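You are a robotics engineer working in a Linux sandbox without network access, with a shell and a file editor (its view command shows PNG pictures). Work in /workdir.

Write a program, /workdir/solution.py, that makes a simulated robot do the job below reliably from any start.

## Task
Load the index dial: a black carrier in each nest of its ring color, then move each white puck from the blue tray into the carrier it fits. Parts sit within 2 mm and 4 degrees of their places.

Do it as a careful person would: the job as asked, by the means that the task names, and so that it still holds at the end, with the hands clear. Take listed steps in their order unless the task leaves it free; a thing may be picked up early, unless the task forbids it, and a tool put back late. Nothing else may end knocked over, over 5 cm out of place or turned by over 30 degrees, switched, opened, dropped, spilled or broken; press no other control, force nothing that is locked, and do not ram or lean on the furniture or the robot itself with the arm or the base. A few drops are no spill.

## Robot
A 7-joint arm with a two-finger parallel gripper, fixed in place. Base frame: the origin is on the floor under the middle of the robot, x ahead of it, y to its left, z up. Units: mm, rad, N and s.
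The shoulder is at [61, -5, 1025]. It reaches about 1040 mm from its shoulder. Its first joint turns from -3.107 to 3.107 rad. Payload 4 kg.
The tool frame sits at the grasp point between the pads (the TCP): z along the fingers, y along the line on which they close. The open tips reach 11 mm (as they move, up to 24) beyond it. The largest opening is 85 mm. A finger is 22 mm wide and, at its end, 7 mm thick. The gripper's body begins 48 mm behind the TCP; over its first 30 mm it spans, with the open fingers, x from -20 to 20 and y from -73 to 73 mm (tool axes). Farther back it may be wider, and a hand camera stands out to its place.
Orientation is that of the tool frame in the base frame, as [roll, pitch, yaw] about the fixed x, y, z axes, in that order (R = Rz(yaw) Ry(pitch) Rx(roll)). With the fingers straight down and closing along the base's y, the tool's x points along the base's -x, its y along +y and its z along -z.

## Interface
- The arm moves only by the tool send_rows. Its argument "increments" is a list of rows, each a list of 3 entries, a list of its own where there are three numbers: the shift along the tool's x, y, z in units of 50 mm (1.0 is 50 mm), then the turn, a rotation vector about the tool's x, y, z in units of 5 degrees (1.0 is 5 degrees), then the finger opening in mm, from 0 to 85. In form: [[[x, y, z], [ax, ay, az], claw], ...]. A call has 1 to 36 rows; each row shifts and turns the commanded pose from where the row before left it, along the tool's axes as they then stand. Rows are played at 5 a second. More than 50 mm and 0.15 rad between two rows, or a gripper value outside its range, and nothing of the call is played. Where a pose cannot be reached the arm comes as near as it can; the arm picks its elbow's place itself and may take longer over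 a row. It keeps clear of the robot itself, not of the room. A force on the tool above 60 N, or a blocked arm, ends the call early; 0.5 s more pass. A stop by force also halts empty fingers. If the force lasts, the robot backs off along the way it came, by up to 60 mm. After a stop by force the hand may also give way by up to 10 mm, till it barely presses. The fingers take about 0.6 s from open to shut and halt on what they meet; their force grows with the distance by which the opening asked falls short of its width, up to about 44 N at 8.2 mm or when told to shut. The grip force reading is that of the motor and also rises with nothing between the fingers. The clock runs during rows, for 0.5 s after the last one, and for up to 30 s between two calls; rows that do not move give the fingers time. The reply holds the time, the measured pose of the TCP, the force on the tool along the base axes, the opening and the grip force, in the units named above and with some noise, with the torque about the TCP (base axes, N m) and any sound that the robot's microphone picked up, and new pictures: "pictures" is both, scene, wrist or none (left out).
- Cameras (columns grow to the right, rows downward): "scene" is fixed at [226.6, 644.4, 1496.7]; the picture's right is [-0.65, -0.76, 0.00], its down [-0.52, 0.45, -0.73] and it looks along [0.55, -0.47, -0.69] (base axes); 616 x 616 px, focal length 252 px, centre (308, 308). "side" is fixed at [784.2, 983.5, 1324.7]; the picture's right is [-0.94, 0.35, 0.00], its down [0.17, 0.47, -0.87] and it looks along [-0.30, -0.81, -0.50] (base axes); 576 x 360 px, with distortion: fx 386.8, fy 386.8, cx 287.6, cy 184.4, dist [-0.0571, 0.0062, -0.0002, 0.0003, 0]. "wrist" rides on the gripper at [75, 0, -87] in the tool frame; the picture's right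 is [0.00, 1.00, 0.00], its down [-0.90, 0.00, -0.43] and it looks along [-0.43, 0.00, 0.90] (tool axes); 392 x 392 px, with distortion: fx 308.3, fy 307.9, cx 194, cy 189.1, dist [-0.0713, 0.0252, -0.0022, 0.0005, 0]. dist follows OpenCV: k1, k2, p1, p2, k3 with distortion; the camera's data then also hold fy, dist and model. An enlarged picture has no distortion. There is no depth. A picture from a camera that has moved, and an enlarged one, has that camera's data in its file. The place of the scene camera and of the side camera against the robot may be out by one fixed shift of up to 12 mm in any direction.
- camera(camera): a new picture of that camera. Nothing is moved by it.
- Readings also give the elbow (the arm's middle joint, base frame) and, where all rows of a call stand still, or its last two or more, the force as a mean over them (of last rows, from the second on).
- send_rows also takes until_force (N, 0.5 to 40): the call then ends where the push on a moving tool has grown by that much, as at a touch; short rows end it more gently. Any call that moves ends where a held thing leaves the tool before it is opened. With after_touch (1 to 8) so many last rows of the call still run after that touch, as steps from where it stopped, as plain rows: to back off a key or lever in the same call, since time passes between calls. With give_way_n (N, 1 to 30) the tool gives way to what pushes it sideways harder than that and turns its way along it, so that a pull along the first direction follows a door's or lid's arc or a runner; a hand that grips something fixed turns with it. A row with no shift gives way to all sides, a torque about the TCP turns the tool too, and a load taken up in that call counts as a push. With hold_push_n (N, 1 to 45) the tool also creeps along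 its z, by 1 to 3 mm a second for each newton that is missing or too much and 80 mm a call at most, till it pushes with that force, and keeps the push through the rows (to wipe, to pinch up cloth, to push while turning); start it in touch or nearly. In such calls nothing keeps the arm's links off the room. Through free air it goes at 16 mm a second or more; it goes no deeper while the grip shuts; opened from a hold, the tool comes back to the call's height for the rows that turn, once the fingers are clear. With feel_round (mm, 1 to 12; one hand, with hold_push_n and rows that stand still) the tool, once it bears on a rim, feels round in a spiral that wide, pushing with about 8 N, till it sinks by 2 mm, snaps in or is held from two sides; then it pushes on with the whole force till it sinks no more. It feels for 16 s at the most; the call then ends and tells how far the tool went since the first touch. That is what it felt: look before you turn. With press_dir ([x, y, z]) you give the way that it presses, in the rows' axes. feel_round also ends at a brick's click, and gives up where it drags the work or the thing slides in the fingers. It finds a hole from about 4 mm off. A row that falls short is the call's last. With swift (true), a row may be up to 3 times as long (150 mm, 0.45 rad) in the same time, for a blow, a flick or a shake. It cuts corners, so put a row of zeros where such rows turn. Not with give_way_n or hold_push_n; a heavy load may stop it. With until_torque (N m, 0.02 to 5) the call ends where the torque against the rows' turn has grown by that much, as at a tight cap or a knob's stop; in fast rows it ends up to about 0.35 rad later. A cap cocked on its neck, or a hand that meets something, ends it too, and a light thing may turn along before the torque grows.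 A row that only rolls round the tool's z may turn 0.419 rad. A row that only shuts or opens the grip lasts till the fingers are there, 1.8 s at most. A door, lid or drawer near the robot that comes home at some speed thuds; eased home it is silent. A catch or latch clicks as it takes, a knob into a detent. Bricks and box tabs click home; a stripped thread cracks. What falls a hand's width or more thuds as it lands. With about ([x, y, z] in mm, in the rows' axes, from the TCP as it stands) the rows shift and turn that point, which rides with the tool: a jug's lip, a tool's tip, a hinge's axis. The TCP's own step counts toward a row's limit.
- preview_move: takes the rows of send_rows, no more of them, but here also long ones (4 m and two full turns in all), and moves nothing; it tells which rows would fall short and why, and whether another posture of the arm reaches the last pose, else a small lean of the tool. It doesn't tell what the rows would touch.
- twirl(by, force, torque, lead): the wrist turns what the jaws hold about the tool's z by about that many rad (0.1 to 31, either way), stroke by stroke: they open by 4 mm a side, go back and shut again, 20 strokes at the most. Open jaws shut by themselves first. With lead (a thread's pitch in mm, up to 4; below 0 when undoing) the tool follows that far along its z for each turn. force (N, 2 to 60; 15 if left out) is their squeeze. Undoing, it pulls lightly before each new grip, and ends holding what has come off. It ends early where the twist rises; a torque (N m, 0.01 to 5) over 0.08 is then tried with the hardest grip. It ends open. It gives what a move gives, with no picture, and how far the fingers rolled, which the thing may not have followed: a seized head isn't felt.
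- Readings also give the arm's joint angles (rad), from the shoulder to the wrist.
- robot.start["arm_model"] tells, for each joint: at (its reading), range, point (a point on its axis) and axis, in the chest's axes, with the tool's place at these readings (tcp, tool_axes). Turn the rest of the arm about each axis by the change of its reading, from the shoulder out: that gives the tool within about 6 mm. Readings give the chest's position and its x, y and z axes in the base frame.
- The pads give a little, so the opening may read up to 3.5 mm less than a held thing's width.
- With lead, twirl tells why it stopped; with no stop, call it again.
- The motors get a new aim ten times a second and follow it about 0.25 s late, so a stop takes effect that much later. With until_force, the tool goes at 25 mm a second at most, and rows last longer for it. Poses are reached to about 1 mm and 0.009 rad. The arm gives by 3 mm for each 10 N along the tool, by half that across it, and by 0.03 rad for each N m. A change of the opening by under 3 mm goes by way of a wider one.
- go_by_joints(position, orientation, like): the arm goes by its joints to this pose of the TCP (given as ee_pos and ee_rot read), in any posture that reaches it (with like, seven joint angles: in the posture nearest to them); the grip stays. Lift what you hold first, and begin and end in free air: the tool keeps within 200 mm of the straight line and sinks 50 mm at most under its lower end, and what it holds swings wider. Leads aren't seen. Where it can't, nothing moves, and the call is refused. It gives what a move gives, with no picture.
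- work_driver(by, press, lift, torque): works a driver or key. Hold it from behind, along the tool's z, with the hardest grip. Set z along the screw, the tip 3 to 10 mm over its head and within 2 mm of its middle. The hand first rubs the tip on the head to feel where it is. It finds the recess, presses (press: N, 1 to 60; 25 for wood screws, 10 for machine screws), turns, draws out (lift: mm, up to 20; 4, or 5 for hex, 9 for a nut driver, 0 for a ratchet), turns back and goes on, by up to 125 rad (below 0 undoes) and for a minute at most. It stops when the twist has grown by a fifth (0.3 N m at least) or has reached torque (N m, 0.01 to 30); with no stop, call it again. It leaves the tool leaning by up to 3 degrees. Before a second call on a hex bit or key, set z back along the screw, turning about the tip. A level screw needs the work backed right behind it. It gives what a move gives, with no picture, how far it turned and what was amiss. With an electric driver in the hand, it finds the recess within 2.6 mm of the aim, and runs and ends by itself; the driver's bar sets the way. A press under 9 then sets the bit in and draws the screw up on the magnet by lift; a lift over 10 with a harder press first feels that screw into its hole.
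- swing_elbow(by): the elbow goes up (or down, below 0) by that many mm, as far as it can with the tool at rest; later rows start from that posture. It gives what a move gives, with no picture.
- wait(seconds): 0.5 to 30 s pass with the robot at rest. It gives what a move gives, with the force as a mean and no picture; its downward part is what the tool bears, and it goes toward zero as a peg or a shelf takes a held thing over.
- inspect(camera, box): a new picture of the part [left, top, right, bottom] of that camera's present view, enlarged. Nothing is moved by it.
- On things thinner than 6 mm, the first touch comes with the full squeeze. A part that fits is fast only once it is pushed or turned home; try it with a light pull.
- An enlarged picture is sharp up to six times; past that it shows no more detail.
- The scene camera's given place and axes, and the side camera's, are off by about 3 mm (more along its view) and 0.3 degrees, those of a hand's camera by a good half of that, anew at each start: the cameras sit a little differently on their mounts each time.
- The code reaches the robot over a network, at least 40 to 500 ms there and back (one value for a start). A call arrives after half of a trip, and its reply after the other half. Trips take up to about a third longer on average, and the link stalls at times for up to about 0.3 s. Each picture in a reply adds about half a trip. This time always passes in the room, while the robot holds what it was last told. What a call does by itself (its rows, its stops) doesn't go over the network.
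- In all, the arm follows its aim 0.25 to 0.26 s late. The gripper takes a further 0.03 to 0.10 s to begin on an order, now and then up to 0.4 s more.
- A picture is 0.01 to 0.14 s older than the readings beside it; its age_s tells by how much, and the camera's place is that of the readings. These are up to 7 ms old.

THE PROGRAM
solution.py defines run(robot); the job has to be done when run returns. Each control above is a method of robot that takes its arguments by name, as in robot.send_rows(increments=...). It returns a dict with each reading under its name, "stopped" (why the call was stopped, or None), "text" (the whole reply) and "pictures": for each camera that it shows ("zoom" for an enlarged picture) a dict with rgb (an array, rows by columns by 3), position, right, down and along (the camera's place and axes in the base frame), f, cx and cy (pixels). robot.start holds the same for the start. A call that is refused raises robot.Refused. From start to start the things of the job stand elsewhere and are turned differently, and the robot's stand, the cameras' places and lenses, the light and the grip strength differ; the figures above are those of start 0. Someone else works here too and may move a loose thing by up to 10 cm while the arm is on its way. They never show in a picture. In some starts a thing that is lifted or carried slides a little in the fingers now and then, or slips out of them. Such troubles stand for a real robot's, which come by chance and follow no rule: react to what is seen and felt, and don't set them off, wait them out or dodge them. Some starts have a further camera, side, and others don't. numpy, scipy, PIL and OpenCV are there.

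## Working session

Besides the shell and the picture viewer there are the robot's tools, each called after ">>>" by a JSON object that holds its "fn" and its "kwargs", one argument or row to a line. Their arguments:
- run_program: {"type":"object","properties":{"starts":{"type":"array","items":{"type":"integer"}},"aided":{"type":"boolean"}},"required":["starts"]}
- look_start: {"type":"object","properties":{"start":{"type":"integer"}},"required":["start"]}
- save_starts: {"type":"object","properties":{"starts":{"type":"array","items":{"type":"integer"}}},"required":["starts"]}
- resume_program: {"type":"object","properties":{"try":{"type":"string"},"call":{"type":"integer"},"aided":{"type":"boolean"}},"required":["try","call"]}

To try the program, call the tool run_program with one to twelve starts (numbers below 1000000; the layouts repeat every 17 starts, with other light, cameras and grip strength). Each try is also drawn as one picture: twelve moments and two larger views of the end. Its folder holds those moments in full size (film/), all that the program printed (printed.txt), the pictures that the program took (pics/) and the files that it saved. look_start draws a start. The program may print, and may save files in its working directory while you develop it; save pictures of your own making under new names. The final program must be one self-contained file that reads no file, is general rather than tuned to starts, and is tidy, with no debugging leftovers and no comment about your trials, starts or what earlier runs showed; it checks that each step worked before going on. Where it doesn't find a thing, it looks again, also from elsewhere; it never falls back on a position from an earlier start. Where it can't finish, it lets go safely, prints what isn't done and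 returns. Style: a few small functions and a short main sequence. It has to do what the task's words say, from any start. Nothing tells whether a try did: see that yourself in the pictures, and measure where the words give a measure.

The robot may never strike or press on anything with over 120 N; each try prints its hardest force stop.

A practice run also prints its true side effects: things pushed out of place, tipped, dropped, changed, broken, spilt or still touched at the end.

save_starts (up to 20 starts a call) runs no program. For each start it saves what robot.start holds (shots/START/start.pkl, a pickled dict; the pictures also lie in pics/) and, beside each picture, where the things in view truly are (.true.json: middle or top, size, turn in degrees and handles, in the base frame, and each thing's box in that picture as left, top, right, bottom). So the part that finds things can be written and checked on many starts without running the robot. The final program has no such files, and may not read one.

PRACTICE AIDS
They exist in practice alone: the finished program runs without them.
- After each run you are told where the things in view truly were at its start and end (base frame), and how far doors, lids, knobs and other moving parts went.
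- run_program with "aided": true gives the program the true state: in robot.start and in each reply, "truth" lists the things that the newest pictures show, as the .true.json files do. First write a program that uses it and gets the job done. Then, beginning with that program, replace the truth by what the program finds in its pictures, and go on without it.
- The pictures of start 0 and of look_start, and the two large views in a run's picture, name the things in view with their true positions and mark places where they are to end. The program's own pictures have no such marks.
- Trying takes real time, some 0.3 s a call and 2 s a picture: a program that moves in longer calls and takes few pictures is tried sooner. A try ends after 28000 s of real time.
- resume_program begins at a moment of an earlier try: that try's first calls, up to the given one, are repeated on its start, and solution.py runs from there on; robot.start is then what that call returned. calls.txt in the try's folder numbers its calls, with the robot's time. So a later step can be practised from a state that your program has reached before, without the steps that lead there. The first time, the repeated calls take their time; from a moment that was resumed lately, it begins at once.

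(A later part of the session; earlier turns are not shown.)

>>> {"fn": "run_program", "kwargs": {
  "starts": [0]
}}

```text
start 0: the program ran to its end; ended at 106 s after 62 calls; force stops 0; side effects: none; picture: runs/003_start0/film.png
truly, at the start (base frame, mm): small test carrier middle [571.0, 419.0, 804.0], turned 148.0 degrees; small test puck middle [509.0, -141.0, 808.0], turned -94.0 degrees; medium test carrier middle [750.0, 284.0, 804.0], turned 113.0 degrees; medium test puck middle [584.0, -219.0, 808.0], turned -94.0 degrees; large test carrier middle [449.0, 515.0, 804.0], turned 103.0 degrees; large test puck middle [514.0, -68.0, 808.0], turned -94.0 degrees; small test carrier middle [632.0, 553.0, 804.0], turned 24.0 degrees; small test puck middle [579.0, -81.0, 808.0], turned -74.0 degrees; medium test carrier middle [485.0, 231.0, 804.0], turned 92.0 degrees; medium test puck middle [589.0, -146.0, 808.0], turned -94.0 degrees; large test carrier middle [577.0, 310.0, 804.0], turned -3.0 degrees; large test puck middle [504.0, -214.0, 808.0], turned -94.0 degrees; infeed tray middle [549.0, -141.0, 800.0], turned -94.0 degrees; rubber stamp middle [770.0, -210.0, 834.0], turned -90.0 degrees; notepad middle [765.0, -30.0, 799.0], turned -87.0 degrees
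truly, at the end (base frame, mm): small test carrier middle [571.0, 419.0, 804.0], turned 148.0 degrees; small test puck middle [509.0, -141.0, 808.0], turned -94.0 degrees; medium test carrier middle [750.0, 284.0, 804.0], turned 113.0 degrees; medium test puck middle [584.0, -219.0, 808.0], turned -94.0 degrees; large test carrier middle [449.0, 515.0, 804.0], turned 103.0 degrees; large test puck middle [514.0, -68.0, 808.0], turned -94.0 degrees; small test carrier middle [632.0, 553.0, 804.0], turned 24.0 degrees; small test puck middle [579.0, -81.0, 808.0], turned -74.0 degrees; medium test carrier middle [485.0, 231.0, 804.0], turned 92.0 degrees; medium test puck middle [589.0, -146.0, 808.0], turned -94.0 degrees; large test carrier middle [577.0, 310.0, 804.0], turned -3.0 degrees; large test puck middle [504.0, -214.0, 808.0], turned -94.0 degrees; ring gauge middle [755.0, 430.0, 802.0], turned -90.0 degrees; zero button middle [889.0, 535.0, 874.0], slid to -0.0 (shut 0.0, open 4.0); puck middle [755.0, 650.0, 804.0], turned -90.0 degrees; read button middle [889.0, 597.0, 874.0], slid to -0.0 (shut 0.0, open 4.0)
truly, parts that move: zero button slides from 0 (shut) to 4 (open) mm: -0 at the start, -0 to -0 on the way, -0 at the end; read button slides from 0 (shut) to 4 (open) mm: -0 at the start, -0 to -0 on the way, -0 at the end
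406.0, 818.0] [-3.133, -0.017, 0.044] [0.0, 0.3, -0.3] 42.3 [0.59, 1.412, 0.283, 0.037, -0.279, 1.677, -0.538] None
touch 42 91.8 [670.5, 406.0, 817.4] [-3.135, -0.016, 0.044] [-0.2, -0.2, 1.4] 42.3 [0.592, 1.407, 0.283, 0.047, -0.279, 1.672, -0.536] stopped in row 4: the force on the tool changed by as much as was asked; the commanded pose now lies on the row's line, as far along as the tool got
wait 92.9 [671.0, 406.0, 817.4] [-3.135, -0.017, 0.042] [-0.6, -0.8, 0.4] 42.3 [0.592, 1.407, 0.283, 0.047, -0.279, 1.67, -0.536] None
[680, 420, 828] 94.2 [671.0, 407.2, 818.3] [-3.133, -0.019, 0.037] [0.4, 0.2, 0.3] 36.7 [0.592, 1.414, 0.284, 0.03, -0.279, 1.679, -0.546] None
inc(0, 0, 0) 95.5 [671.0, 407.2, 818.3] [-3.133, -0.019, 0.037] [0.8, 0.3, -0.2] 36.7 [0.592, 1.414, 0.284, 0.03, -0.279, 1.679, -0.546] None
touch 36 97.0 [671.2, 406.8, 818.3] [-3.133, -0.019, 0.035] [-0.2, -0.2, 0.5] 36.7 [0.595, 1.398, 0.281, 0.066, -0.276, 1.658, -0.541] stopped in row 4: the force on the tool changed by as much as was asked; the commanded pose now lies on the row's line, as far along as the tool got
wait 98.2 [671.9, 405.8, 818.3] [-3.133, -0.019, 0.037] [0.4, -0.4, 0.5] 36.7 [0.592, 1.403, 0.281, 0.054, -0.276, 1.665, -0.541] None
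[680, 420, 828] 99.4 [671.3, 407.5, 819.1] [-3.131, -0.021, 0.037] [-0.1, -0.4, 0.5] 0.3 [0.592, 1.412, 0.281, 0.031, -0.278, 1.677, -0.546] None
inc(0, 0, 0) 100.7 [671.4, 407.2, 819.1] [-3.133, -0.021, 0.037] [0.3, 0.3, -0.2] 0.3 [0.592, 1.414, 0.281, 0.028, -0.278, 1.679, -0.546] None
touch 0 102.5 [670.8, 407.1, 819.1] [-3.133, -0.019, 0.037] [-0.8, -0.4, 0.3] 0.3 [0.595, 1.396, 0.274, 0.068, -0.269, 1.658, -0.541] stopped in row 5: the force on the tool changed by as much as was asked; the commanded pose now lies on the row's line, as far along as the tool got
wait 103.7 [671.0, 407.0, 819.1] [-3.133, -0.021, 0.037] [-0.9, -0.1, 0.6] 0.3 [0.595, 1.396, 0.274, 0.068, -0.269, 1.658, -0.541] None
clock: 103.7
ee_pos: [671.0, 407.0, 819.1]
ee_rot: [-3.133, -0.021, 0.037]
wrist_force: [-0.9, -0.1, 0.6]
mean force: [-0.22, 0.15, 0.5]
wrist_torque: [-0.02, 0.02, -0.02]
gripper_width: 0.3
gripper_force: 31.7
joint angles: [0.595, 1.396, 0.274, 0.068, -0.269, 1.658, -0.541]
elbow: [406.0, 229.0, 1099.2]
chest position: [-0.1, 0.0, 1024.8]
chest axes: [[1.0, 0.0, 0.0], [0.0, 1.0, 0.0], [0.0, 0.0, 1.0]]
[680, 420, 900] 105.6 [670.7, 407.3, 829.3] [-3.131, -0.022, 0.024] [-0.1, 0.6, -0.8] 85.0 [0.593, 1.393, 0.305, 0.04, -0.3, 1.684, -0.557] None
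```

```bash
cd /workdir; cut -c1-190 runs/003_start0/printed.txt | head -62
```

```text
joints 8.2 [480.1, 59.8, 1080.0] [-3.14, -0.005, -0.004] [0.3, 0.6, -0.2] 85.4 [0.169, 0.267, 0.044, 1.436, -0.012, 1.435, -0.129] None
clock: 8.2
ee_pos: [480.1, 59.8, 1080.0]
ee_rot: [-3.14, -0.005, -0.004]
wrist_force: [0.3, 0.6, -0.2]
wrist_torque: [-0.02, -0.02, -0.02]
gripper_width: 85.4
gripper_force: 0.2
joint angles: [0.169, 0.267, 0.044, 1.436, -0.012, 1.435, -0.129]
elbow: [169.8, 15.4, 1433.4]
chest position: [-0.1, 0.0, 1024.8]
chest axes: [[1.0, 0.0, 0.0], [0.0, 1.0, 0.0], [0.0, 0.0, 1.0]]
[ 630.   93. 1100.] 10.1 [629.1, 94.2, 1099.0] [-3.14, 0.005, 0.003] [-0.2, 0.3, 0.1] 85.4 [0.178, 0.695, 0.052, 0.682, -0.037, 1.77, -0.141] None
[ 595.   93. 1000.] 11.7 [596.3, 92.0, 1002.1] [3.136, 0.0, 0.005] [0.7, 0.0, -0.4] 85.4 [0.194, 0.593, 0.044, 1.175, -0.021, 1.374, -0.148] None
[ 562.  128. 1000.] 14.9 [562.2, 128.1, 997.4] [3.138, 0.002, 1.495] [-0.9, -0.8, 0.9] 85.4 [0.086, 0.552, -0.283, 1.29, 0.154, 1.318, 1.129] None
[561. 103. 930.] 16.3 [561.4, 104.7, 930.2] [-3.136, -0.003, 1.504] [-0.9, 0.0, 0.5] 85.4 [0.035, 0.602, -0.278, 1.433, 0.166, 1.134, 1.168] None
[570.  93. 930.] 19.5 [569.9, 92.1, 930.5] [-3.136, -0.003, -0.004] [0.1, 0.6, 0.4] 85.4 [0.23, 0.586, 0.094, 1.431, -0.063, 1.124, -0.127] None
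[561.  83. 930.] 22.7 [560.6, 83.2, 930.6] [-3.141, -0.006, -1.498] [0.2, -0.3, -0.1] 85.4 [0.449, 0.59, 0.468, 1.477, -0.274, 1.141, -1.435] None
[ 562.   58. 1000.] 24.1 [561.0, 57.5, 1002.1] [3.14, 0.002, -1.497] [0.4, 0.3, -0.3] 85.4 [0.401, 0.52, 0.487, 1.351, -0.243, 1.33, -1.41] None
[560, 21, 885] 25.7 [561.1, 19.9, 884.3] [-3.141, -0.002, -1.506] [-1.1, -0.2, -0.7] 85.4 [0.316, 0.634, 0.45, 1.567, -0.305, 1.012, -1.285] None
[560, 21, 885] 29.3 [560.1, 22.4, 883.3] [-3.14, 0.0, 0.003] [0.6, -0.3, -0.7] 85.4 [0.07, 0.607, 0.047, 1.562, -0.035, 0.972, -0.009] None
[560, 21, 885] 33.0 [560.3, 20.7, 886.8] [3.141, -0.004, 1.499] [0.0, -0.2, 0.3] 85.4 [-0.164, 0.634, -0.326, 1.546, 0.223, 0.998, 1.276] None
[680, 420, 900] 37.0 [665.5, 376.3, 895.5] [3.138, -0.001, 0.162] [-0.2, -0.1, 0.4] 85.4 [0.557, 1.309, 0.019, 0.031, -0.014, 1.799, -0.391] None
inc(0, 0, 0) 37.9 [665.6, 376.2, 895.9] [3.138, -0.001, 0.164] [0.9, -0.2, -0.8] 85.4 [0.557, 1.309, 0.017, 0.033, -0.014, 1.799, -0.391] None
inc(0, 0, 0) 38.9 [665.6, 376.2, 895.8] [3.138, -0.001, 0.164] [0.9, 0.7, 0.2] 85.4 [0.557, 1.309, 0.017, 0.033, -0.014, 1.799, -0.391] None
inc(0.5, 0, 0) 39.8 [665.6, 376.2, 895.8] [3.138, -0.001, 0.164] [0.1, 0.3, -0.8] 85.4 [0.557, 1.309, 0.017, 0.033, -0.014, 1.799, -0.391] None
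inc(0.5, 0, 0) 40.7 [665.5, 376.2, 895.8] [3.138, -0.001, 0.164] [0.5, -0.8, -0.4] 85.4 [0.557, 1.309, 0.017, 0.033, -0.014, 1.799, -0.391] None
inc(-0.5, 0, 0) 41.6 [665.4, 376.3, 895.6] [3.138, -0.003, 0.164] [-0.3, 0.9, -0.4] 85.4 [0.557, 1.293, 0.024, 0.068, -0.019, 1.778, -0.391] None
inc(-0.5, 0, 0) 42.7 [664.1, 376.3, 895.3] [3.138, -0.001, 0.164] [0.3, 0.5, -0.6] 85.4 [0.559, 1.272, 0.023, 0.119, -0.017, 1.751, -0.391] None
inc(0, 0.5, 0) 43.6 [665.3, 375.3, 895.4] [3.14, -0.003, 0.164] [-0.2, -0.1, 0.5] 85.4 [0.555, 1.274, 0.023, 0.112, -0.017, 1.754, -0.389] None
inc(0, 0.5, 0) 44.5 [664.2, 374.5, 894.9] [3.138, -0.001, 0.164] [0.0, -0.2, -0.4] 85.4 [0.557, 1.26, 0.021, 0.148, -0.017, 1.733, -0.389] None
inc(0, -1, 0) 45.5 [665.1, 375.5, 895.1] [3.14, -0.003, 0.164] [0.5, -0.7, 0.6] 85.4 [0.557, 1.272, 0.023, 0.119, -0.017, 1.749, -0.389] None
inc(0, 0, 1) 46.4 [665.0, 375.4, 894.9] [3.138, -0.003, 0.164] [-0.8, 0.3, -0.1] 85.4 [0.557, 1.272, 0.023, 0.119, -0.017, 1.749, -0.389] None
inc(0, 0, -1) 47.3 [665.0, 375.5, 895.0] [3.138, -0.003, 0.164] [0.1, 0.9, 0.6] 85.4 [0.557, 1.272, 0.023, 0.119, -0.017, 1.749, -0.389] None
inc(0, 0, 0) 48.2 [665.0, 375.5, 894.9] [3.14, -0.003, 0.164] [-0.1, -0.7, -0.1] 85.4 [0.557, 1.272, 0.023, 0.119, -0.017, 1.749, -0.389] None
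inc(0, 0, 30) 49.3 [665.6, 376.1, 864.6] [3.138, -0.001, 0.164] [0.2, -0.1, -0.8] 85.4 [0.559, 1.244, 0.019, 0.281, -0.016, 1.616, -0.389] None
inc(0, 0, 0) 50.2 [665.9, 376.1, 864.8] [3.138, -0.003, 0.164] [-0.5, 0.2, -0.3] 85.4 [0.559, 1.243, 0.019, 0.283, -0.016, 1.614, -0.389] None
inc(0, 0, 0) 51.1 [665.9, 376.0, 864.7] [3.138, -0.003, 0.164] [0.0, 0.8, 0.5] 85.4 [0.559, 1.243, 0.019, 0.283, -0.016, 1.614, -0.389] None
inc(0, 0, -30) 52.2 [665.1, 377.2, 894.1] [3.138, -0.003, 0.164] [-0.9, -0.1, 1.4] 85.4 [0.559, 1.29, 0.023, 0.082, -0.019, 1.768, -0.391] None
inc(0, 0, 0) 53.1 [665.2, 376.9, 894.4] [3.138, -0.003, 0.164] [0.2, 0.0, -0.5] 85.4 [0.557, 1.29, 0.023, 0.08, -0.019, 1.77, -0.391] None
inc(0, 0, 0) 54.1 [665.2, 376.9, 894.5] [3.138, -0.003, 0.164] [0.7, -0.3, 0.5] 85.4 [0.557, 1.29, 0.023, 0.08, -0.019, 1.77, -0.391] None
[680, 420, 828] 56.2 [666.4, 387.0, 877.3] [3.14, -0.009, 0.126] [-0.5, -0.3, 0.6] 85.4 [0.569, 1.33, 0.077, 0.038, -0.07, 1.765, -0.442] None
inc(0, 0, 0) 57.5 [666.4, 387.0, 877.3] [3.14, -0.009, 0.124] [0.1, 0.0, 1.3] 85.4 [0.569, 1.33, 0.075, 0.038, -0.07, 1.765, -0.44] None
touch 85 64.3 [667.9, 386.5, 847.8] [3.14, -0.005, 0.126] [-0.2, -0.5, 0.6] 85.4 [0.572, 1.295, 0.07, 0.216, -0.065, 1.625, -0.433] None
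wait 65.5 [668.0, 386.5, 848.0] [3.14, -0.005, 0.126] [-0.1, -0.8, 0.2] 85.4 [0.572, 1.293, 0.07, 0.218, -0.065, 1.625, -0.433] None
[680, 420, 828] 67.0 [670.7, 395.2, 841.2] [-3.14, -0.01, 0.083] [-0.1, 0.0, 0.8] 69.9 [0.576, 1.382, 0.075, 0.035, -0.072, 1.714, -0.489] None
inc(0, 0, 0) 68.3 [670.8, 395.3, 841.4] [-3.14, -0.012, 0.083] [0.2, 0.0, 0.0] 69.9 [0.574, 1.382, 0.075, 0.035, -0.072, 1.714, -0.489] None
touch 70 75.0 [670.5, 396.9, 813.0] [-3.14, -0.01, 0.083] [0.6, -1.0, -0.3] 69.9 [0.581, 1.356, 0.072, 0.187, -0.066, 1.59, -0.485] None
wait 76.2 [670.5, 396.9, 813.1] [-3.14, -0.01, 0.083] [-0.6, -0.4, -0.3] 69.9 [0.581, 1.356, 0.072, 0.187, -0.066, 1.59, -0.485] None
[680, 420, 828] 78.1 [672.5, 402.5, 817.2] [-3.134, -0.016, 0.052] [-0.4, -0.2, 0.4] 58.1 [0.585, 1.408, 0.229, 0.047, -0.225, 1.67, -0.524] None
inc(0, 0, 0) 79.4 [672.5, 402.5, 817.2] [-3.134, -0.016, 0.052] [0.1, 0.6, 0.8] 58.1 [0.585, 1.408, 0.229, 0.047, -0.225, 1.67, -0.524] None
touch 58 81.3 [670.8, 402.7, 814.7] [-3.134, -0.016, 0.051] [-0.7, -0.8, -0.3] 58.3 [0.597, 1.368, 0.232, 0.15, -0.225, 1.611, -0.511] stopped in row 6: the force on the tool changed by as m
wait 82.5 [671.1, 402.9, 814.8] [-3.134, -0.016, 0.052] [-0.4, 0.1, -0.3] 58.3 [0.597, 1.368, 0.23, 0.15, -0.225, 1.609, -0.511] None
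[680, 420, 828] 83.6 [672.0, 404.2, 816.7] [-3.134, -0.018, 0.052] [1.0, 0.2, 0.4] 48.4 [0.588, 1.412, 0.269, 0.037, -0.264, 1.676, -0.525] None
inc(0, 0, 0) 84.9 [671.9, 404.4, 816.7] [-3.134, -0.016, 0.052] [0.1, -0.8, 0.1] 48.4 [0.588, 1.412, 0.269, 0.038, -0.264, 1.676, -0.525] None
touch 48 86.4 [671.5, 404.4, 816.7] [-3.134, -0.018, 0.051] [-0.3, -0.1, 0.6] 48.4 [0.593, 1.395, 0.272, 0.082, -0.269, 1.651, -0.52] stopped in row 4: the force on the tool changed by as mu
wait 87.6 [670.7, 405.3, 816.5] [-3.134, -0.016, 0.052] [0.4, -0.5, 0.1] 48.4 [0.595, 1.391, 0.272, 0.091, -0.267, 1.646, -0.52] None
[680, 420, 828] 88.9 [671.0, 405.8, 817.8] [-3.135, -0.017, 0.042] [0.1, -0.2, 0.7] 42.3 [0.59, 1.412, 0.283, 0.035, -0.279, 1.677, -0.538] None
inc(0, 0, 0) 90.2 [670.9, 406.0, 818.0] [-3.133, -0.017, 0.044] [0.0, 0.3, -0.3] 42.3 [0.59, 1.412, 0.283, 0.037, -0.279, 1.677, -0.538] None
touch 42 91.8 [670.5, 406.0, 817.4] [-3.135, -0.016, 0.044] [-0.2, -0.2, 1.4] 42.3 [0.592, 1.407, 0.283, 0.047, -0.279, 1.672, -0.536] stopped in row 4: the force on the tool changed by as m
wait 92.9 [671.0, 406.0, 817.4] [-3.135, -0.017, 0.042] [-0.6, -0.8, 0.4] 42.3 [0.592, 1.407, 0.283, 0.047, -0.279, 1.67, -0.536] None
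[680, 420, 828] 94.2 [671.0, 407.2, 818.3] [-3.133, -0.019, 0.037] [0.4, 0.2, 0.3] 36.7 [0.592, 1.414, 0.284, 0.03, -0.279, 1.679, -0.546] None
```

```bash
cd /workdir; cat > geo0.py <<'E'
import pickle,numpy as np,cv2
from scipy.optimize import least_squares
from scipy.ndimage import map_coordinates
from scipy.spatial.transform import Rotation as Rot
log=pickle.load(open('runs/003_start0/log.pkl','rb'))
print(log[0].keys(), log[8].keys())
pics=[(r,list(r['pictures'].values())[0]) for r in log if r['pictures']]
def proj(p,X,d=np.zeros(6)):
    A=np.array([p['right'],p['down'],p['along']])
    c=(X-p['position'])@A.T
    c=Rot.from_rotvec(d[3:]).apply((c-d[:3]).reshape(-1,3)).reshape(c.shape)
    x,y=c[...,0]/c[...,2],c[...,1]/c[...,2]
    if 'dist' in p:
        k1,k2,p1,p2,k3=p['dist']; r2=x*x+y*y; g=1+k1*r2+k2*r2**2
        x,y=x*g+2*p1*x*y+p2*(r2+2*x*x), y*g+p1*(r2+2*y*y)+2*p2*x*y
    return np.stack([p['f']*x+p['cx'],p.get('fy',p['f'])*y+p['cy']],-1)
def ortho(p,c,z,half,s=0.5):
    g=np.arange(-half,half,s); X,Y=np.meshgrid(c[0]+g,c[1]-g)
    uv=proj(p,np.stack([X,Y,np.full_like(X,z)],-1)).astype(np.float32)
    return cv2.remap(p['rgb'],uv[...,0],uv[...,1],cv2.INTER_LINEAR)
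if __name__=='__main__':
    ims=[ortho(p,(560,93),840,130,0.6) for r,p in pics[:9]]
    cv2.imwrite('my/a.png',np.vstack([np.hstack(ims[k:k+3]) for k in (0,3,6)])[...,::-1])
    for r,p in pics:
        if 'ee_pos' in r:
            R=Rot.from_euler('xyz',r['ee_rot']).as_matrix()
            print(np.round(R.T@(p['position']-r['ee_pos']),2), np.round(R.T@p['along'],4),np.round(R.T@p['right'],4))
E
python3 geo0.py
```

```text
dict_keys(['stopped', 'text', 'clock', 'ee_pos', 'ee_rot', 'wrist_force', 'wrist_torque', 'gripper_width', 'gripper_force', 'joint angles', 'elbow', "joints allow a turn about the tool's z of", 'chest position', 'chest axes', 'pictures']) dict_keys(['stopped', 'text', '1.93 times; it has an f, cx and cy of its own', 'pictures'])
[ 75.17  -0.51 -87.38] [-4.288e-01  7.000e-04  9.034e-01] [ 7.e-04  1.e+00 -5.e-04]
[ 75.4   -0.23 -87.4 ] [-0.4285 -0.001   0.9035] [-8.e-04  1.e+00  8.e-04]
[ 75.32  -0.   -87.55] [-0.4296  0.001   0.9031] [ 2.0000e-04  1.0001e+00 -1.0000e-03]
[ 75.48   0.19 -87.28] [-0.43    0.0011  0.9028] [-8.0e-04  1.0e+00 -1.6e-03]
[ 75.16  -0.79 -87.47] [-0.4287  0.0012  0.9034] [ 1.1e-03  1.0e+00 -8.0e-04]
[ 74.86  -0.55 -87.35] [-4.307e-01 -6.000e-04  9.025e-01] [-8.0000e-04  1.0001e+00  3.0000e-04]
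[ 74.57  -0.35 -87.25] [-0.4298 -0.0017  0.903 ] [-0.0016  1.      0.0011]
[ 75.04  -0.2  -87.75] [-4.303e-01 -4.000e-04  9.026e-01] [-1.e-04  1.e+00  5.e-04]
[ 75.3   -0.41 -87.5 ] [-4.284e-01  5.000e-04  9.036e-01] [ 5.e-04  1.e+00 -2.e-04]
[ 75.26   0.28 -86.9 ] [-4.313e-01  6.000e-04  9.022e-01] [ 0.e+00  1.e+00 -6.e-04]
```

View /workdir/my/a.png

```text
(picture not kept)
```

```bash
cd /workdir; cat > geo1.py <<'E'
from geo0 import *
from scipy.ndimage import gaussian_filter1d
def chroma(rgb,col):
    f=rgb.astype(np.float32); r,g,b=f[...,0],f[...,1],f[...,2]
    return {'r':r-np.maximum(g,b),'g':g-np.maximum(r,b)*0.5-np.minimum(r,b)*0.5,'y':np.minimum(r,g)-b}[col]
def back(p,uv,z,d):
    K=np.array([[p['f'],0,p['cx']],[0,p.get('fy',p['f']),p['cy']],[0,0,1]])
    n=cv2.undistortPoints(uv.reshape(-1,1,2).astype(np.float64),K,np.array(p.get('dist',np.zeros(5)))).reshape(-1,2)
    A=np.array([p['right'],p['down'],p['along']])
    v=Rot.from_rotvec(d[3:]).inv().apply(np.c_[n,np.ones(len(n))])@A
    o=p['position']+d[:3]@A
    t=(z-o[2])/v[:,2]
    return o+v*t[:,None],t
def edges(p,c,z,r,col,sign,w,d):
    a=np.linspace(0,2*np.pi,72,endpoint=False); rr=np.arange(r-w,r+w,0.1)
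    X=np.stack([c[0]+np.outer(np.cos(a),rr),c[1]+np.outer(np.sin(a),rr),np.full((72,len(rr)),z)],-1)
    uv=proj(p,X,d); im=chroma(p['rgb'],col)
    v=map_coordinates(im,[uv[...,1],uv[...,0]],order=3,cval=np.nan,prefilter=True) if 0 else map_coordinates(im,[uv[...,1],uv[...,0]],order=1,cval=np.nan)
    g=gaussian_filter1d(v,5,axis=1,order=1)*sign if sign else gaussian_filter1d(v,4,axis=1)/40
    ok=np.isfinite(g).all(1); g=np.nan_to_num(g); k=g.argmax(1); m=g.max(1)
    ok&=(k>2)&(k<len(rr)-3)&(m>0.6)
    return uv[np.arange(72),k][ok]
cols='grygry'
ang=np.radians([90,30,-30,-90,-150,150])
x=np.r_[np.zeros(6), 560-4.,91, 63,0, 828,834, 17,24,30.5]
def unpack(x):
    C=x[6:8]+x[8]*np.c_[np.cos(ang+x[9]),np.sin(ang+x[9])]
    return x[:6],C,[(x[10],x[12],1),(x[10],x[13],-1),(x[11],x[14],0)]
for it,w in enumerate([4,3,2,2,1.5]):
    d,C,rings=unpack(x); obs=[]
    for i,(r,p) in enumerate(pics):
        for n in range(6):
            for j,(z,rad,s) in enumerate(rings):
                e=edges(p,C[n],z,rad,cols[n],s,w,d)
                if len(e)>20: obs.append((i,n,j,e))
    def res(x,parts=False):
        d,C,rings=unpack(x); out=[]
        for i,n,j,e in obs:
            X,t=back(pics[i][1],e,rings[j][0],d)
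            out.append((np.linalg.norm(X[:,:2]-C[n],axis=1)-rings[j][1])*200/t)
        return out if parts else np.concatenate(out+[x[:3]/2,x[3:6]/0.003])
    s=least_squares(res,x,loss='soft_l1',f_scale=0.2,x_scale='jac'); x=s.x
    print(np.round(x,4).tolist(),np.median(abs(s.fun)),len(s.fun))
d,C,rings=unpack(x)
for i in range(len(pics)):
    o=[]
    for ii,n,j,e in obs:
        if ii==i and j==0:
            X,t=back(pics[i][1],e,rings[j][0],d)
            s=least_squares(lambda q:np.linalg.norm(X[:,:2]-q[:2],axis=1)-q[2],np.r_[C[n],17],loss='soft_l1',f_scale=0.2)
            o.append(s.x-np.r_[C[n],rings[0][1]])
    print(i,len(o),np.round(np.mean(o,0),2),np.round(np.std(o,0),2))
np.save('x.npy',x)
E
python3 geo1.py
```

```text
dict_keys(['stopped', 'text', 'clock', 'ee_pos', 'ee_rot', 'wrist_force', 'wrist_torque', 'gripper_width', 'gripper_force', 'joint angles', 'elbow', "joints allow a turn about the tool's z of", 'chest position', 'chest axes', 'pictures']) dict_keys(['stopped', 'text', '1.93 times; it has an f, cx and cy of its own', 'pictures'])
[0.2301, 0.2734, -0.1627, 0.002, -0.0004, -0.0002, 555.1676, 94.087, 63.2659, -0.0016, 830.2216, 837.0393, 17.1822, 24.9029, 29.7421] 0.8145453469521178 7246
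[-0.2311, 3.8597, -13.1421, 0.0033, -0.0032, 0.0019, 554.7575, 96.919, 64.8944, -0.0009, 841.2724, 846.7207, 17.7293, 25.3208, 31.0639] 0.24837053264972395 9193
[-0.4097, 2.7985, -12.7542, 0.0021, -0.0042, 0.003, 554.6537, 97.9368, 65.6919, -0.0002, 838.9817, 844.1139, 18.0133, 25.4751, 31.4879] 0.15220037054396812 11638
[-0.4979, 2.5901, -12.484, 0.0008, -0.0047, 0.003, 554.6487, 98.2108, 65.9425, -0.0003, 838.1751, 843.0592, 18.1413, 25.5124, 31.5877] 0.1361950065734026 12069
[-0.5078, 2.6156, -12.519, 0.0006, -0.0048, 0.003, 554.649, 98.2241, 65.9622, -0.0004, 838.162, 843.025, 18.1392, 25.5173, 31.6002] 0.11204846139895158 12099
0 6 [ 0.12 -0.05  0.04] [0.05 0.04 0.08]
1 6 [ 0.11 -0.06  0.02] [0.06 0.06 0.05]
2 6 [-0.04  0.05  0.05] [0.06 0.03 0.06]
3 6 [-0.11  0.21 -0.03] [0.1  0.04 0.07]
4 6 [-0.04  0.06  0.  ] [0.08 0.06 0.09]
5 6 [0.1  0.01 0.02] [0.04 0.03 0.1 ]
6 6 [0.02 0.01 0.05] [0.05 0.04 0.06]
7 6 [0.   0.15 0.05] [0.09 0.06 0.09]
8 3 [-0.46 -0.09  0.  ] [0.04 0.05 0.04]
9 3 [ 0.2   0.03 -0.06] [0.08 0.05 0.04]
10 3 [ 0.16 -0.1  -0.1 ] [0.09 0.02 0.03]
11 3 [-0.03 -0.05 -0.1 ] [0.17 0.02 0.11]
12 2 [ 0.   -0.12 -0.13] [0.05 0.   0.08]
```

```bash
cd /workdir; cat > solution.py <<'E'
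import numpy as np, pickle
from scipy.spatial.transform import Rotation as Rot

def down(yaw=0,tilt=0):
    return Rot.from_euler('z',yaw).as_matrix()@np.diag([1.,-1,-1])@Rot.from_euler('y',tilt).as_matrix()

def rows_to(p,R,q,S,claw,step=45,turn=0.14):
    rv=Rot.from_matrix(R.T@S).as_rotvec()
    n=int(max(1,np.ceil(np.linalg.norm(q-p)/step),np.ceil(np.linalg.norm(rv)/turn)))
    rows=[]
    for i in range(n):
        Ri=R@Rot.from_rotvec(rv*i/n).as_matrix()
        rows.append([list(Ri.T@(q-p)/n/50),list(np.degrees(rv)/n/5),claw])
    return rows

def run(robot):
    log=[]
    r=robot.go_by_joints(position=[480,60,1080],orientation=[np.pi,0,0],like=[0.1,0.3,0,1.4,0,1.4,0])
    P=np.array([480,60,1080.]); R=down()
    def go(q,S=None,claw=85,pic='none',step=45,still=1,tag='',**kw):
        nonlocal r,P,R
        S=R if S is None else S
        q=np.array(q,float)
        r=robot.send_rows(increments=rows_to(P,R,q,S,claw,step)+[[[0,0,0],[0,0,0],claw]]*(0 if kw else still),pictures=pic,**kw)
        e=Rot.from_matrix(Rot.from_euler('xyz',r['ee_rot']).as_matrix()@S.T).as_rotvec()
        print(tag,r['clock'],np.round(q,1),'err',np.round(np.array(r['ee_pos'])-q,1),np.round(e*1000),'F',r['wrist_force'],r['gripper_width'],r['gripper_force'],(r['stopped'] or '')[:30])
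        P,R=q,S
        if r['stopped']: P=np.array([q[0],q[1],r['ee_pos'][2]])
        r['tag']=tag; log.append(r)
    def zoom(box,cam='wrist'):
        z=robot.inspect(camera=cam,box=box); log.append(z)
    c=np.array([554.6,98.2])
    for yaw,t,h in [(0,0.6,130),(0,-0.3,130),(1,0.45,130),(-1,0.45,130)]:
        S=down(yaw,t); cam=np.r_[c,826]-S@np.array([-.43,0,.903])*(h+90)
        go(cam-S@np.array([75,0,-87]),S,pic='wrist',tag='cal')
    rng=np.random.default_rng(0)
    for k in range(4):
        T=np.r_[c+rng.uniform(-70,70,2),880]
        go(T+[0,0,25],down(rng.uniform(-1,1)),tag='far')
        go(T,tag='down')
        for i in range(4):
            e=T-r['ee_pos']; go(P+[e[0],e[1],0],tag='   fix'); print('       true err',np.round(np.array(r['ee_pos'])-T,1))
        go(P-[0,0,8],step=2,tag='down'); print('       true err',np.round(np.array(r['ee_pos'])-T,1))
    # small carrier into the green nest
    go([571,419,900],down(0.3),pic='wrist'); go([571,419,860],claw=72,pic='wrist'); zoom([110,110,290,290])
    go([571,419,821.5],claw=72,step=10,until_force=8)
    go(P,claw=0,still=2,pic='wrist',tag='grip')
    go([571,419,870],claw=0,pic='wrist',tag='held'); zoom([100,150,290,340])
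    n=c+[0,66]
    go([n[0],n[1],870],down(0),claw=0,pic='wrist'); go([n[0],n[1],860],claw=0,pic='wrist',step=5)
    go([n[0],n[1],840],claw=0,step=2,until_force=6,pic='wrist',tag='seat'); print(r['text'])
    r=robot.wait(seconds=0.5); print(r['ee_pos'],r['mean force'])
    go(P,claw=66,still=2); go(P+[0,0,45],claw=66,pic='wrist'); zoom([110,110,290,290])
    go([509,-141,900],down(0),claw=52,pic='wrist'); go([509,-141,865],claw=52,pic='wrist'); zoom([110,110,290,290])
    go([509,-141,831],claw=52,step=10,until_force=8)
    go(P,claw=0,still=2,pic='wrist',tag='grip')
    go([509,-141,890],claw=0,pic='wrist',tag='held'); zoom([100,150,290,340])
    go([n[0],n[1],890],claw=0,pic='wrist'); go([n[0],n[1],880],claw=0,pic='wrist',step=5); zoom([100,150,290,340])
    go([n[0],n[1],850],claw=0,step=2,until_force=6,pic='wrist',tag='seat')
    r=robot.wait(seconds=0.5); print(r['ee_pos'],r['mean force'])
    go(P,claw=46,still=2); go(P+[0,0,45],claw=46,pic='wrist'); zoom([110,110,290,290])
    go(P+[0,0,60],claw=85); zoom([215,150,290,210],'side')
    pickle.dump(log,open('log.pkl','wb'))
E
```

```text
(no output)
```

>>> {"fn": "run_program", "kwargs": {
  "starts": [0],
  "aided": true
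}}

```text
start 0: the program ran to its end; ended at 103 s after 64 calls; force stops 0; side effects: none; picture: runs/004_start0/film.png
truly, at the start (base frame, mm): small test carrier middle [571.0, 419.0, 804.0], turned 148.0 degrees; small test puck middle [509.0, -141.0, 808.0], turned -94.0 degrees; medium test carrier middle [750.0, 284.0, 804.0], turned 113.0 degrees; medium test puck middle [584.0, -219.0, 808.0], turned -94.0 degrees; large test carrier middle [449.0, 515.0, 804.0], turned 103.0 degrees; large test puck middle [514.0, -68.0, 808.0], turned -94.0 degrees; small test carrier middle [632.0, 553.0, 804.0], turned 24.0 degrees; small test puck middle [579.0, -81.0, 808.0], turned -74.0 degrees; medium test carrier middle [485.0, 231.0, 804.0], turned 92.0 degrees; medium test puck middle [589.0, -146.0, 808.0], turned -94.0 degrees; large test carrier middle [577.0, 310.0, 804.0], turned -3.0 degrees; large test puck middle [504.0, -214.0, 808.0], turned -94.0 degrees; infeed tray middle [549.0, -141.0, 800.0], turned -94.0 degrees; rubber stamp middle [770.0, -210.0, 834.0], turned -90.0 degrees; notepad middle [765.0, -30.0, 799.0], turned -87.0 degrees
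truly, at the end (base frame, mm): small test carrier middle [554.0, 164.0, 836.0], turned 131.0 degrees; small test puck middle [554.0, 164.0, 849.0], turned -94.0 degrees; medium test carrier middle [750.0, 284.0, 804.0], turned 113.0 degrees; medium test puck middle [584.0, -219.0, 808.0], turned -94.0 degrees; large test carrier middle [449.0, 515.0, 804.0], turned 103.0 degrees; large test puck middle [514.0, -68.0, 808.0], turned -94.0 degrees; small test carrier middle [632.0, 553.0, 804.0], turned 24.0 degrees; small test puck middle [579.0, -81.0, 808.0], turned -74.0 degrees; medium test carrier middle [485.0, 231.0, 804.0], turned 92.0 degrees; medium test puck middle [589.0, -146.0, 808.0], turned -94.0 degrees; large test carrier middle [577.0, 310.0, 804.0], turned -3.0 degrees; large test puck middle [504.0, -214.0, 808.0], turned -94.0 degrees; notepad middle [765.0, -30.0, 799.0], turned -87.0 degrees; infeed tray middle [549.0, -141.0, 800.0], turned -94.0 degrees; ring gauge middle [755.0, 430.0, 802.0], turned -90.0 degrees; puck middle [923.0, 186.0, 808.0], turned -90.0 degrees
truly, parts that move: zero button slides from 0 (shut) to 4 (open) mm: -0 at the start, -0 to -0 on the way, -0 at the end; read button slides from 0 (shut) to 4 (open) mm: -0 at the start, -0 to -0 on the way, -0 at the end
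3.] F [-0.8, 0.5, 0.1] 72.5 0.0 
 66.9 [571.  419.  821.5] err [ 0.1 -0.4 -1.2] [ 1.  3. -3.] F [0.8, 0.5, -0.6] 72.1 0.1 
grip 68.6 [571.  419.  821.5] err [ 0.3 -0.5 -0.9] [ 1.  3. -3.] F [0.0, -0.2, -1.2] 57.7 43.4 
held 70.0 [571. 419. 870.] err [-0.6 -0.1 -0.4] [ 1.  3. -3.] F [-0.8, -0.6, -1.0] 57.7 43.3 
 72.7 [554.6 164.2 870. ] err [-1.2 -2.4 -1. ] [ 4.  3. -3.] F [0.3, 0.3, -0.2] 57.7 43.5 
 74.1 [554.6 164.2 860. ] err [-0.1 -0.7 -1.2] [ 4.  3. -3.] F [-0.3, -0.7, -1.6] 57.7 43.3 
seat 76.2 [554.6 164.2 840. ] err [ 0.  -0.1 12.5] [ 4.  3. -3.] F [-0.2, -0.2, 0.3] 57.7 43.2 stopped in row 6: the force on
clock: 76.2
ee_pos: [554.6, 164.1, 852.5]
ee_rot: [-3.138, 0.003, -0.003]
wrist_force: [-0.2, -0.2, 0.3]
wrist_torque: [0.02, 0.06, 0.0]
gripper_width: 57.7
gripper_force: 43.2
joint angles: [0.494, 0.702, 0.298, 1.522, -0.239, 0.956, -0.126]
elbow: [303.9, 126.0, 1345.0]
joints allow a turn about the tool's z of: [3.491, -4.189]
chest position: [-0.1, 0.0, 1024.8]
chest axes: [[1.0, 0.0, 0.0], [0.0, 1.0, 0.0], [0.0, 0.0, 1.0]]
stopped in row 6: the force on the tool changed by as much as was asked; the commanded pose now lies on the row's line, as far along as the tool got
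[554.6, 164.1, 852.5] [-0.13, -0.22, 0.12]
 79.0 [554.6 164.2 852.5] err [-0.1 -0.1  0.1] [-2. -4. -4.] F [-0.2, 0.5, -0.5] 66.5 0.2 
 80.3 [554.6 164.2 897.5] err [0.  0.7 0.5] [ 1. -0. -2.] F [0.3, 0.3, -0.3] 66.5 0.1 
 83.2 [ 509. -141.  900.] err [0.  0.2 1.2] [ 1.  2. -3.] F [-0.2, -0.4, -0.4] 52.4 0.0 
 84.4 [ 509. -141.  865.] err [-0.1  1.1  0.7] [ 1.  2. -2.] F [-0.2, 0.2, -0.3] 52.4 0.0 
 86.9 [ 509. -141.  831.] err [1.  1.3 0.9] [ 1.  2. -3.] F [-0.1, -0.4, 0.0] 52.4 0.0 
grip 88.5 [ 509. -141.  831.] err [1.  1.1 1.2] [ 1.  2. -3.] F [0.2, 0.2, 0.6] 36.0 44.1 
held 89.9 [ 509. -141.  890.] err [1.3 0.9 0.9] [ 1.  2. -2.] F [0.3, 0.0, -0.4] 36.0 43.4 
 92.8 [554.6 164.2 890. ] err [-0.2 -0.3  2.1] [ 1.  2. -2.] F [0.0, 0.5, -0.7] 36.0 43.8 
 94.2 [554.6 164.2 880. ] err [-0.5 -0.8  0.8] [ 1.  2. -3.] F [1.2, -0.4, -1.2] 36.0 43.5 
seat 96.9 [554.6 164.2 850. ] err [ 0.1 -0.7 22.9] [ 2.  2. -3.] F [-0.7, 0.6, 0.0] 36.0 44.4 stopped in row 7: the force on
[554.7, 163.4, 872.9] [-0.06, 0.07, 0.25]
 99.8 [554.6 164.2 872.9] err [ 0.1 -0.8  0.1] [ 1.  2. -3.] F [0.4, 0.1, -0.4] 45.9 0.0 
 100.9 [554.6 164.2 917.9] err [ 1.5 -0.1  0.4] [ 2. -0. -3.] F [0.0, -0.1, 0.0] 45.9 0.0 
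 102.6 [554.6 164.2 977.9] err [ 0.9 -2.2 -0.1] [ 1. -0. -3.] F [-0.5, -0.3, -0.5] 85.3 0.1
```

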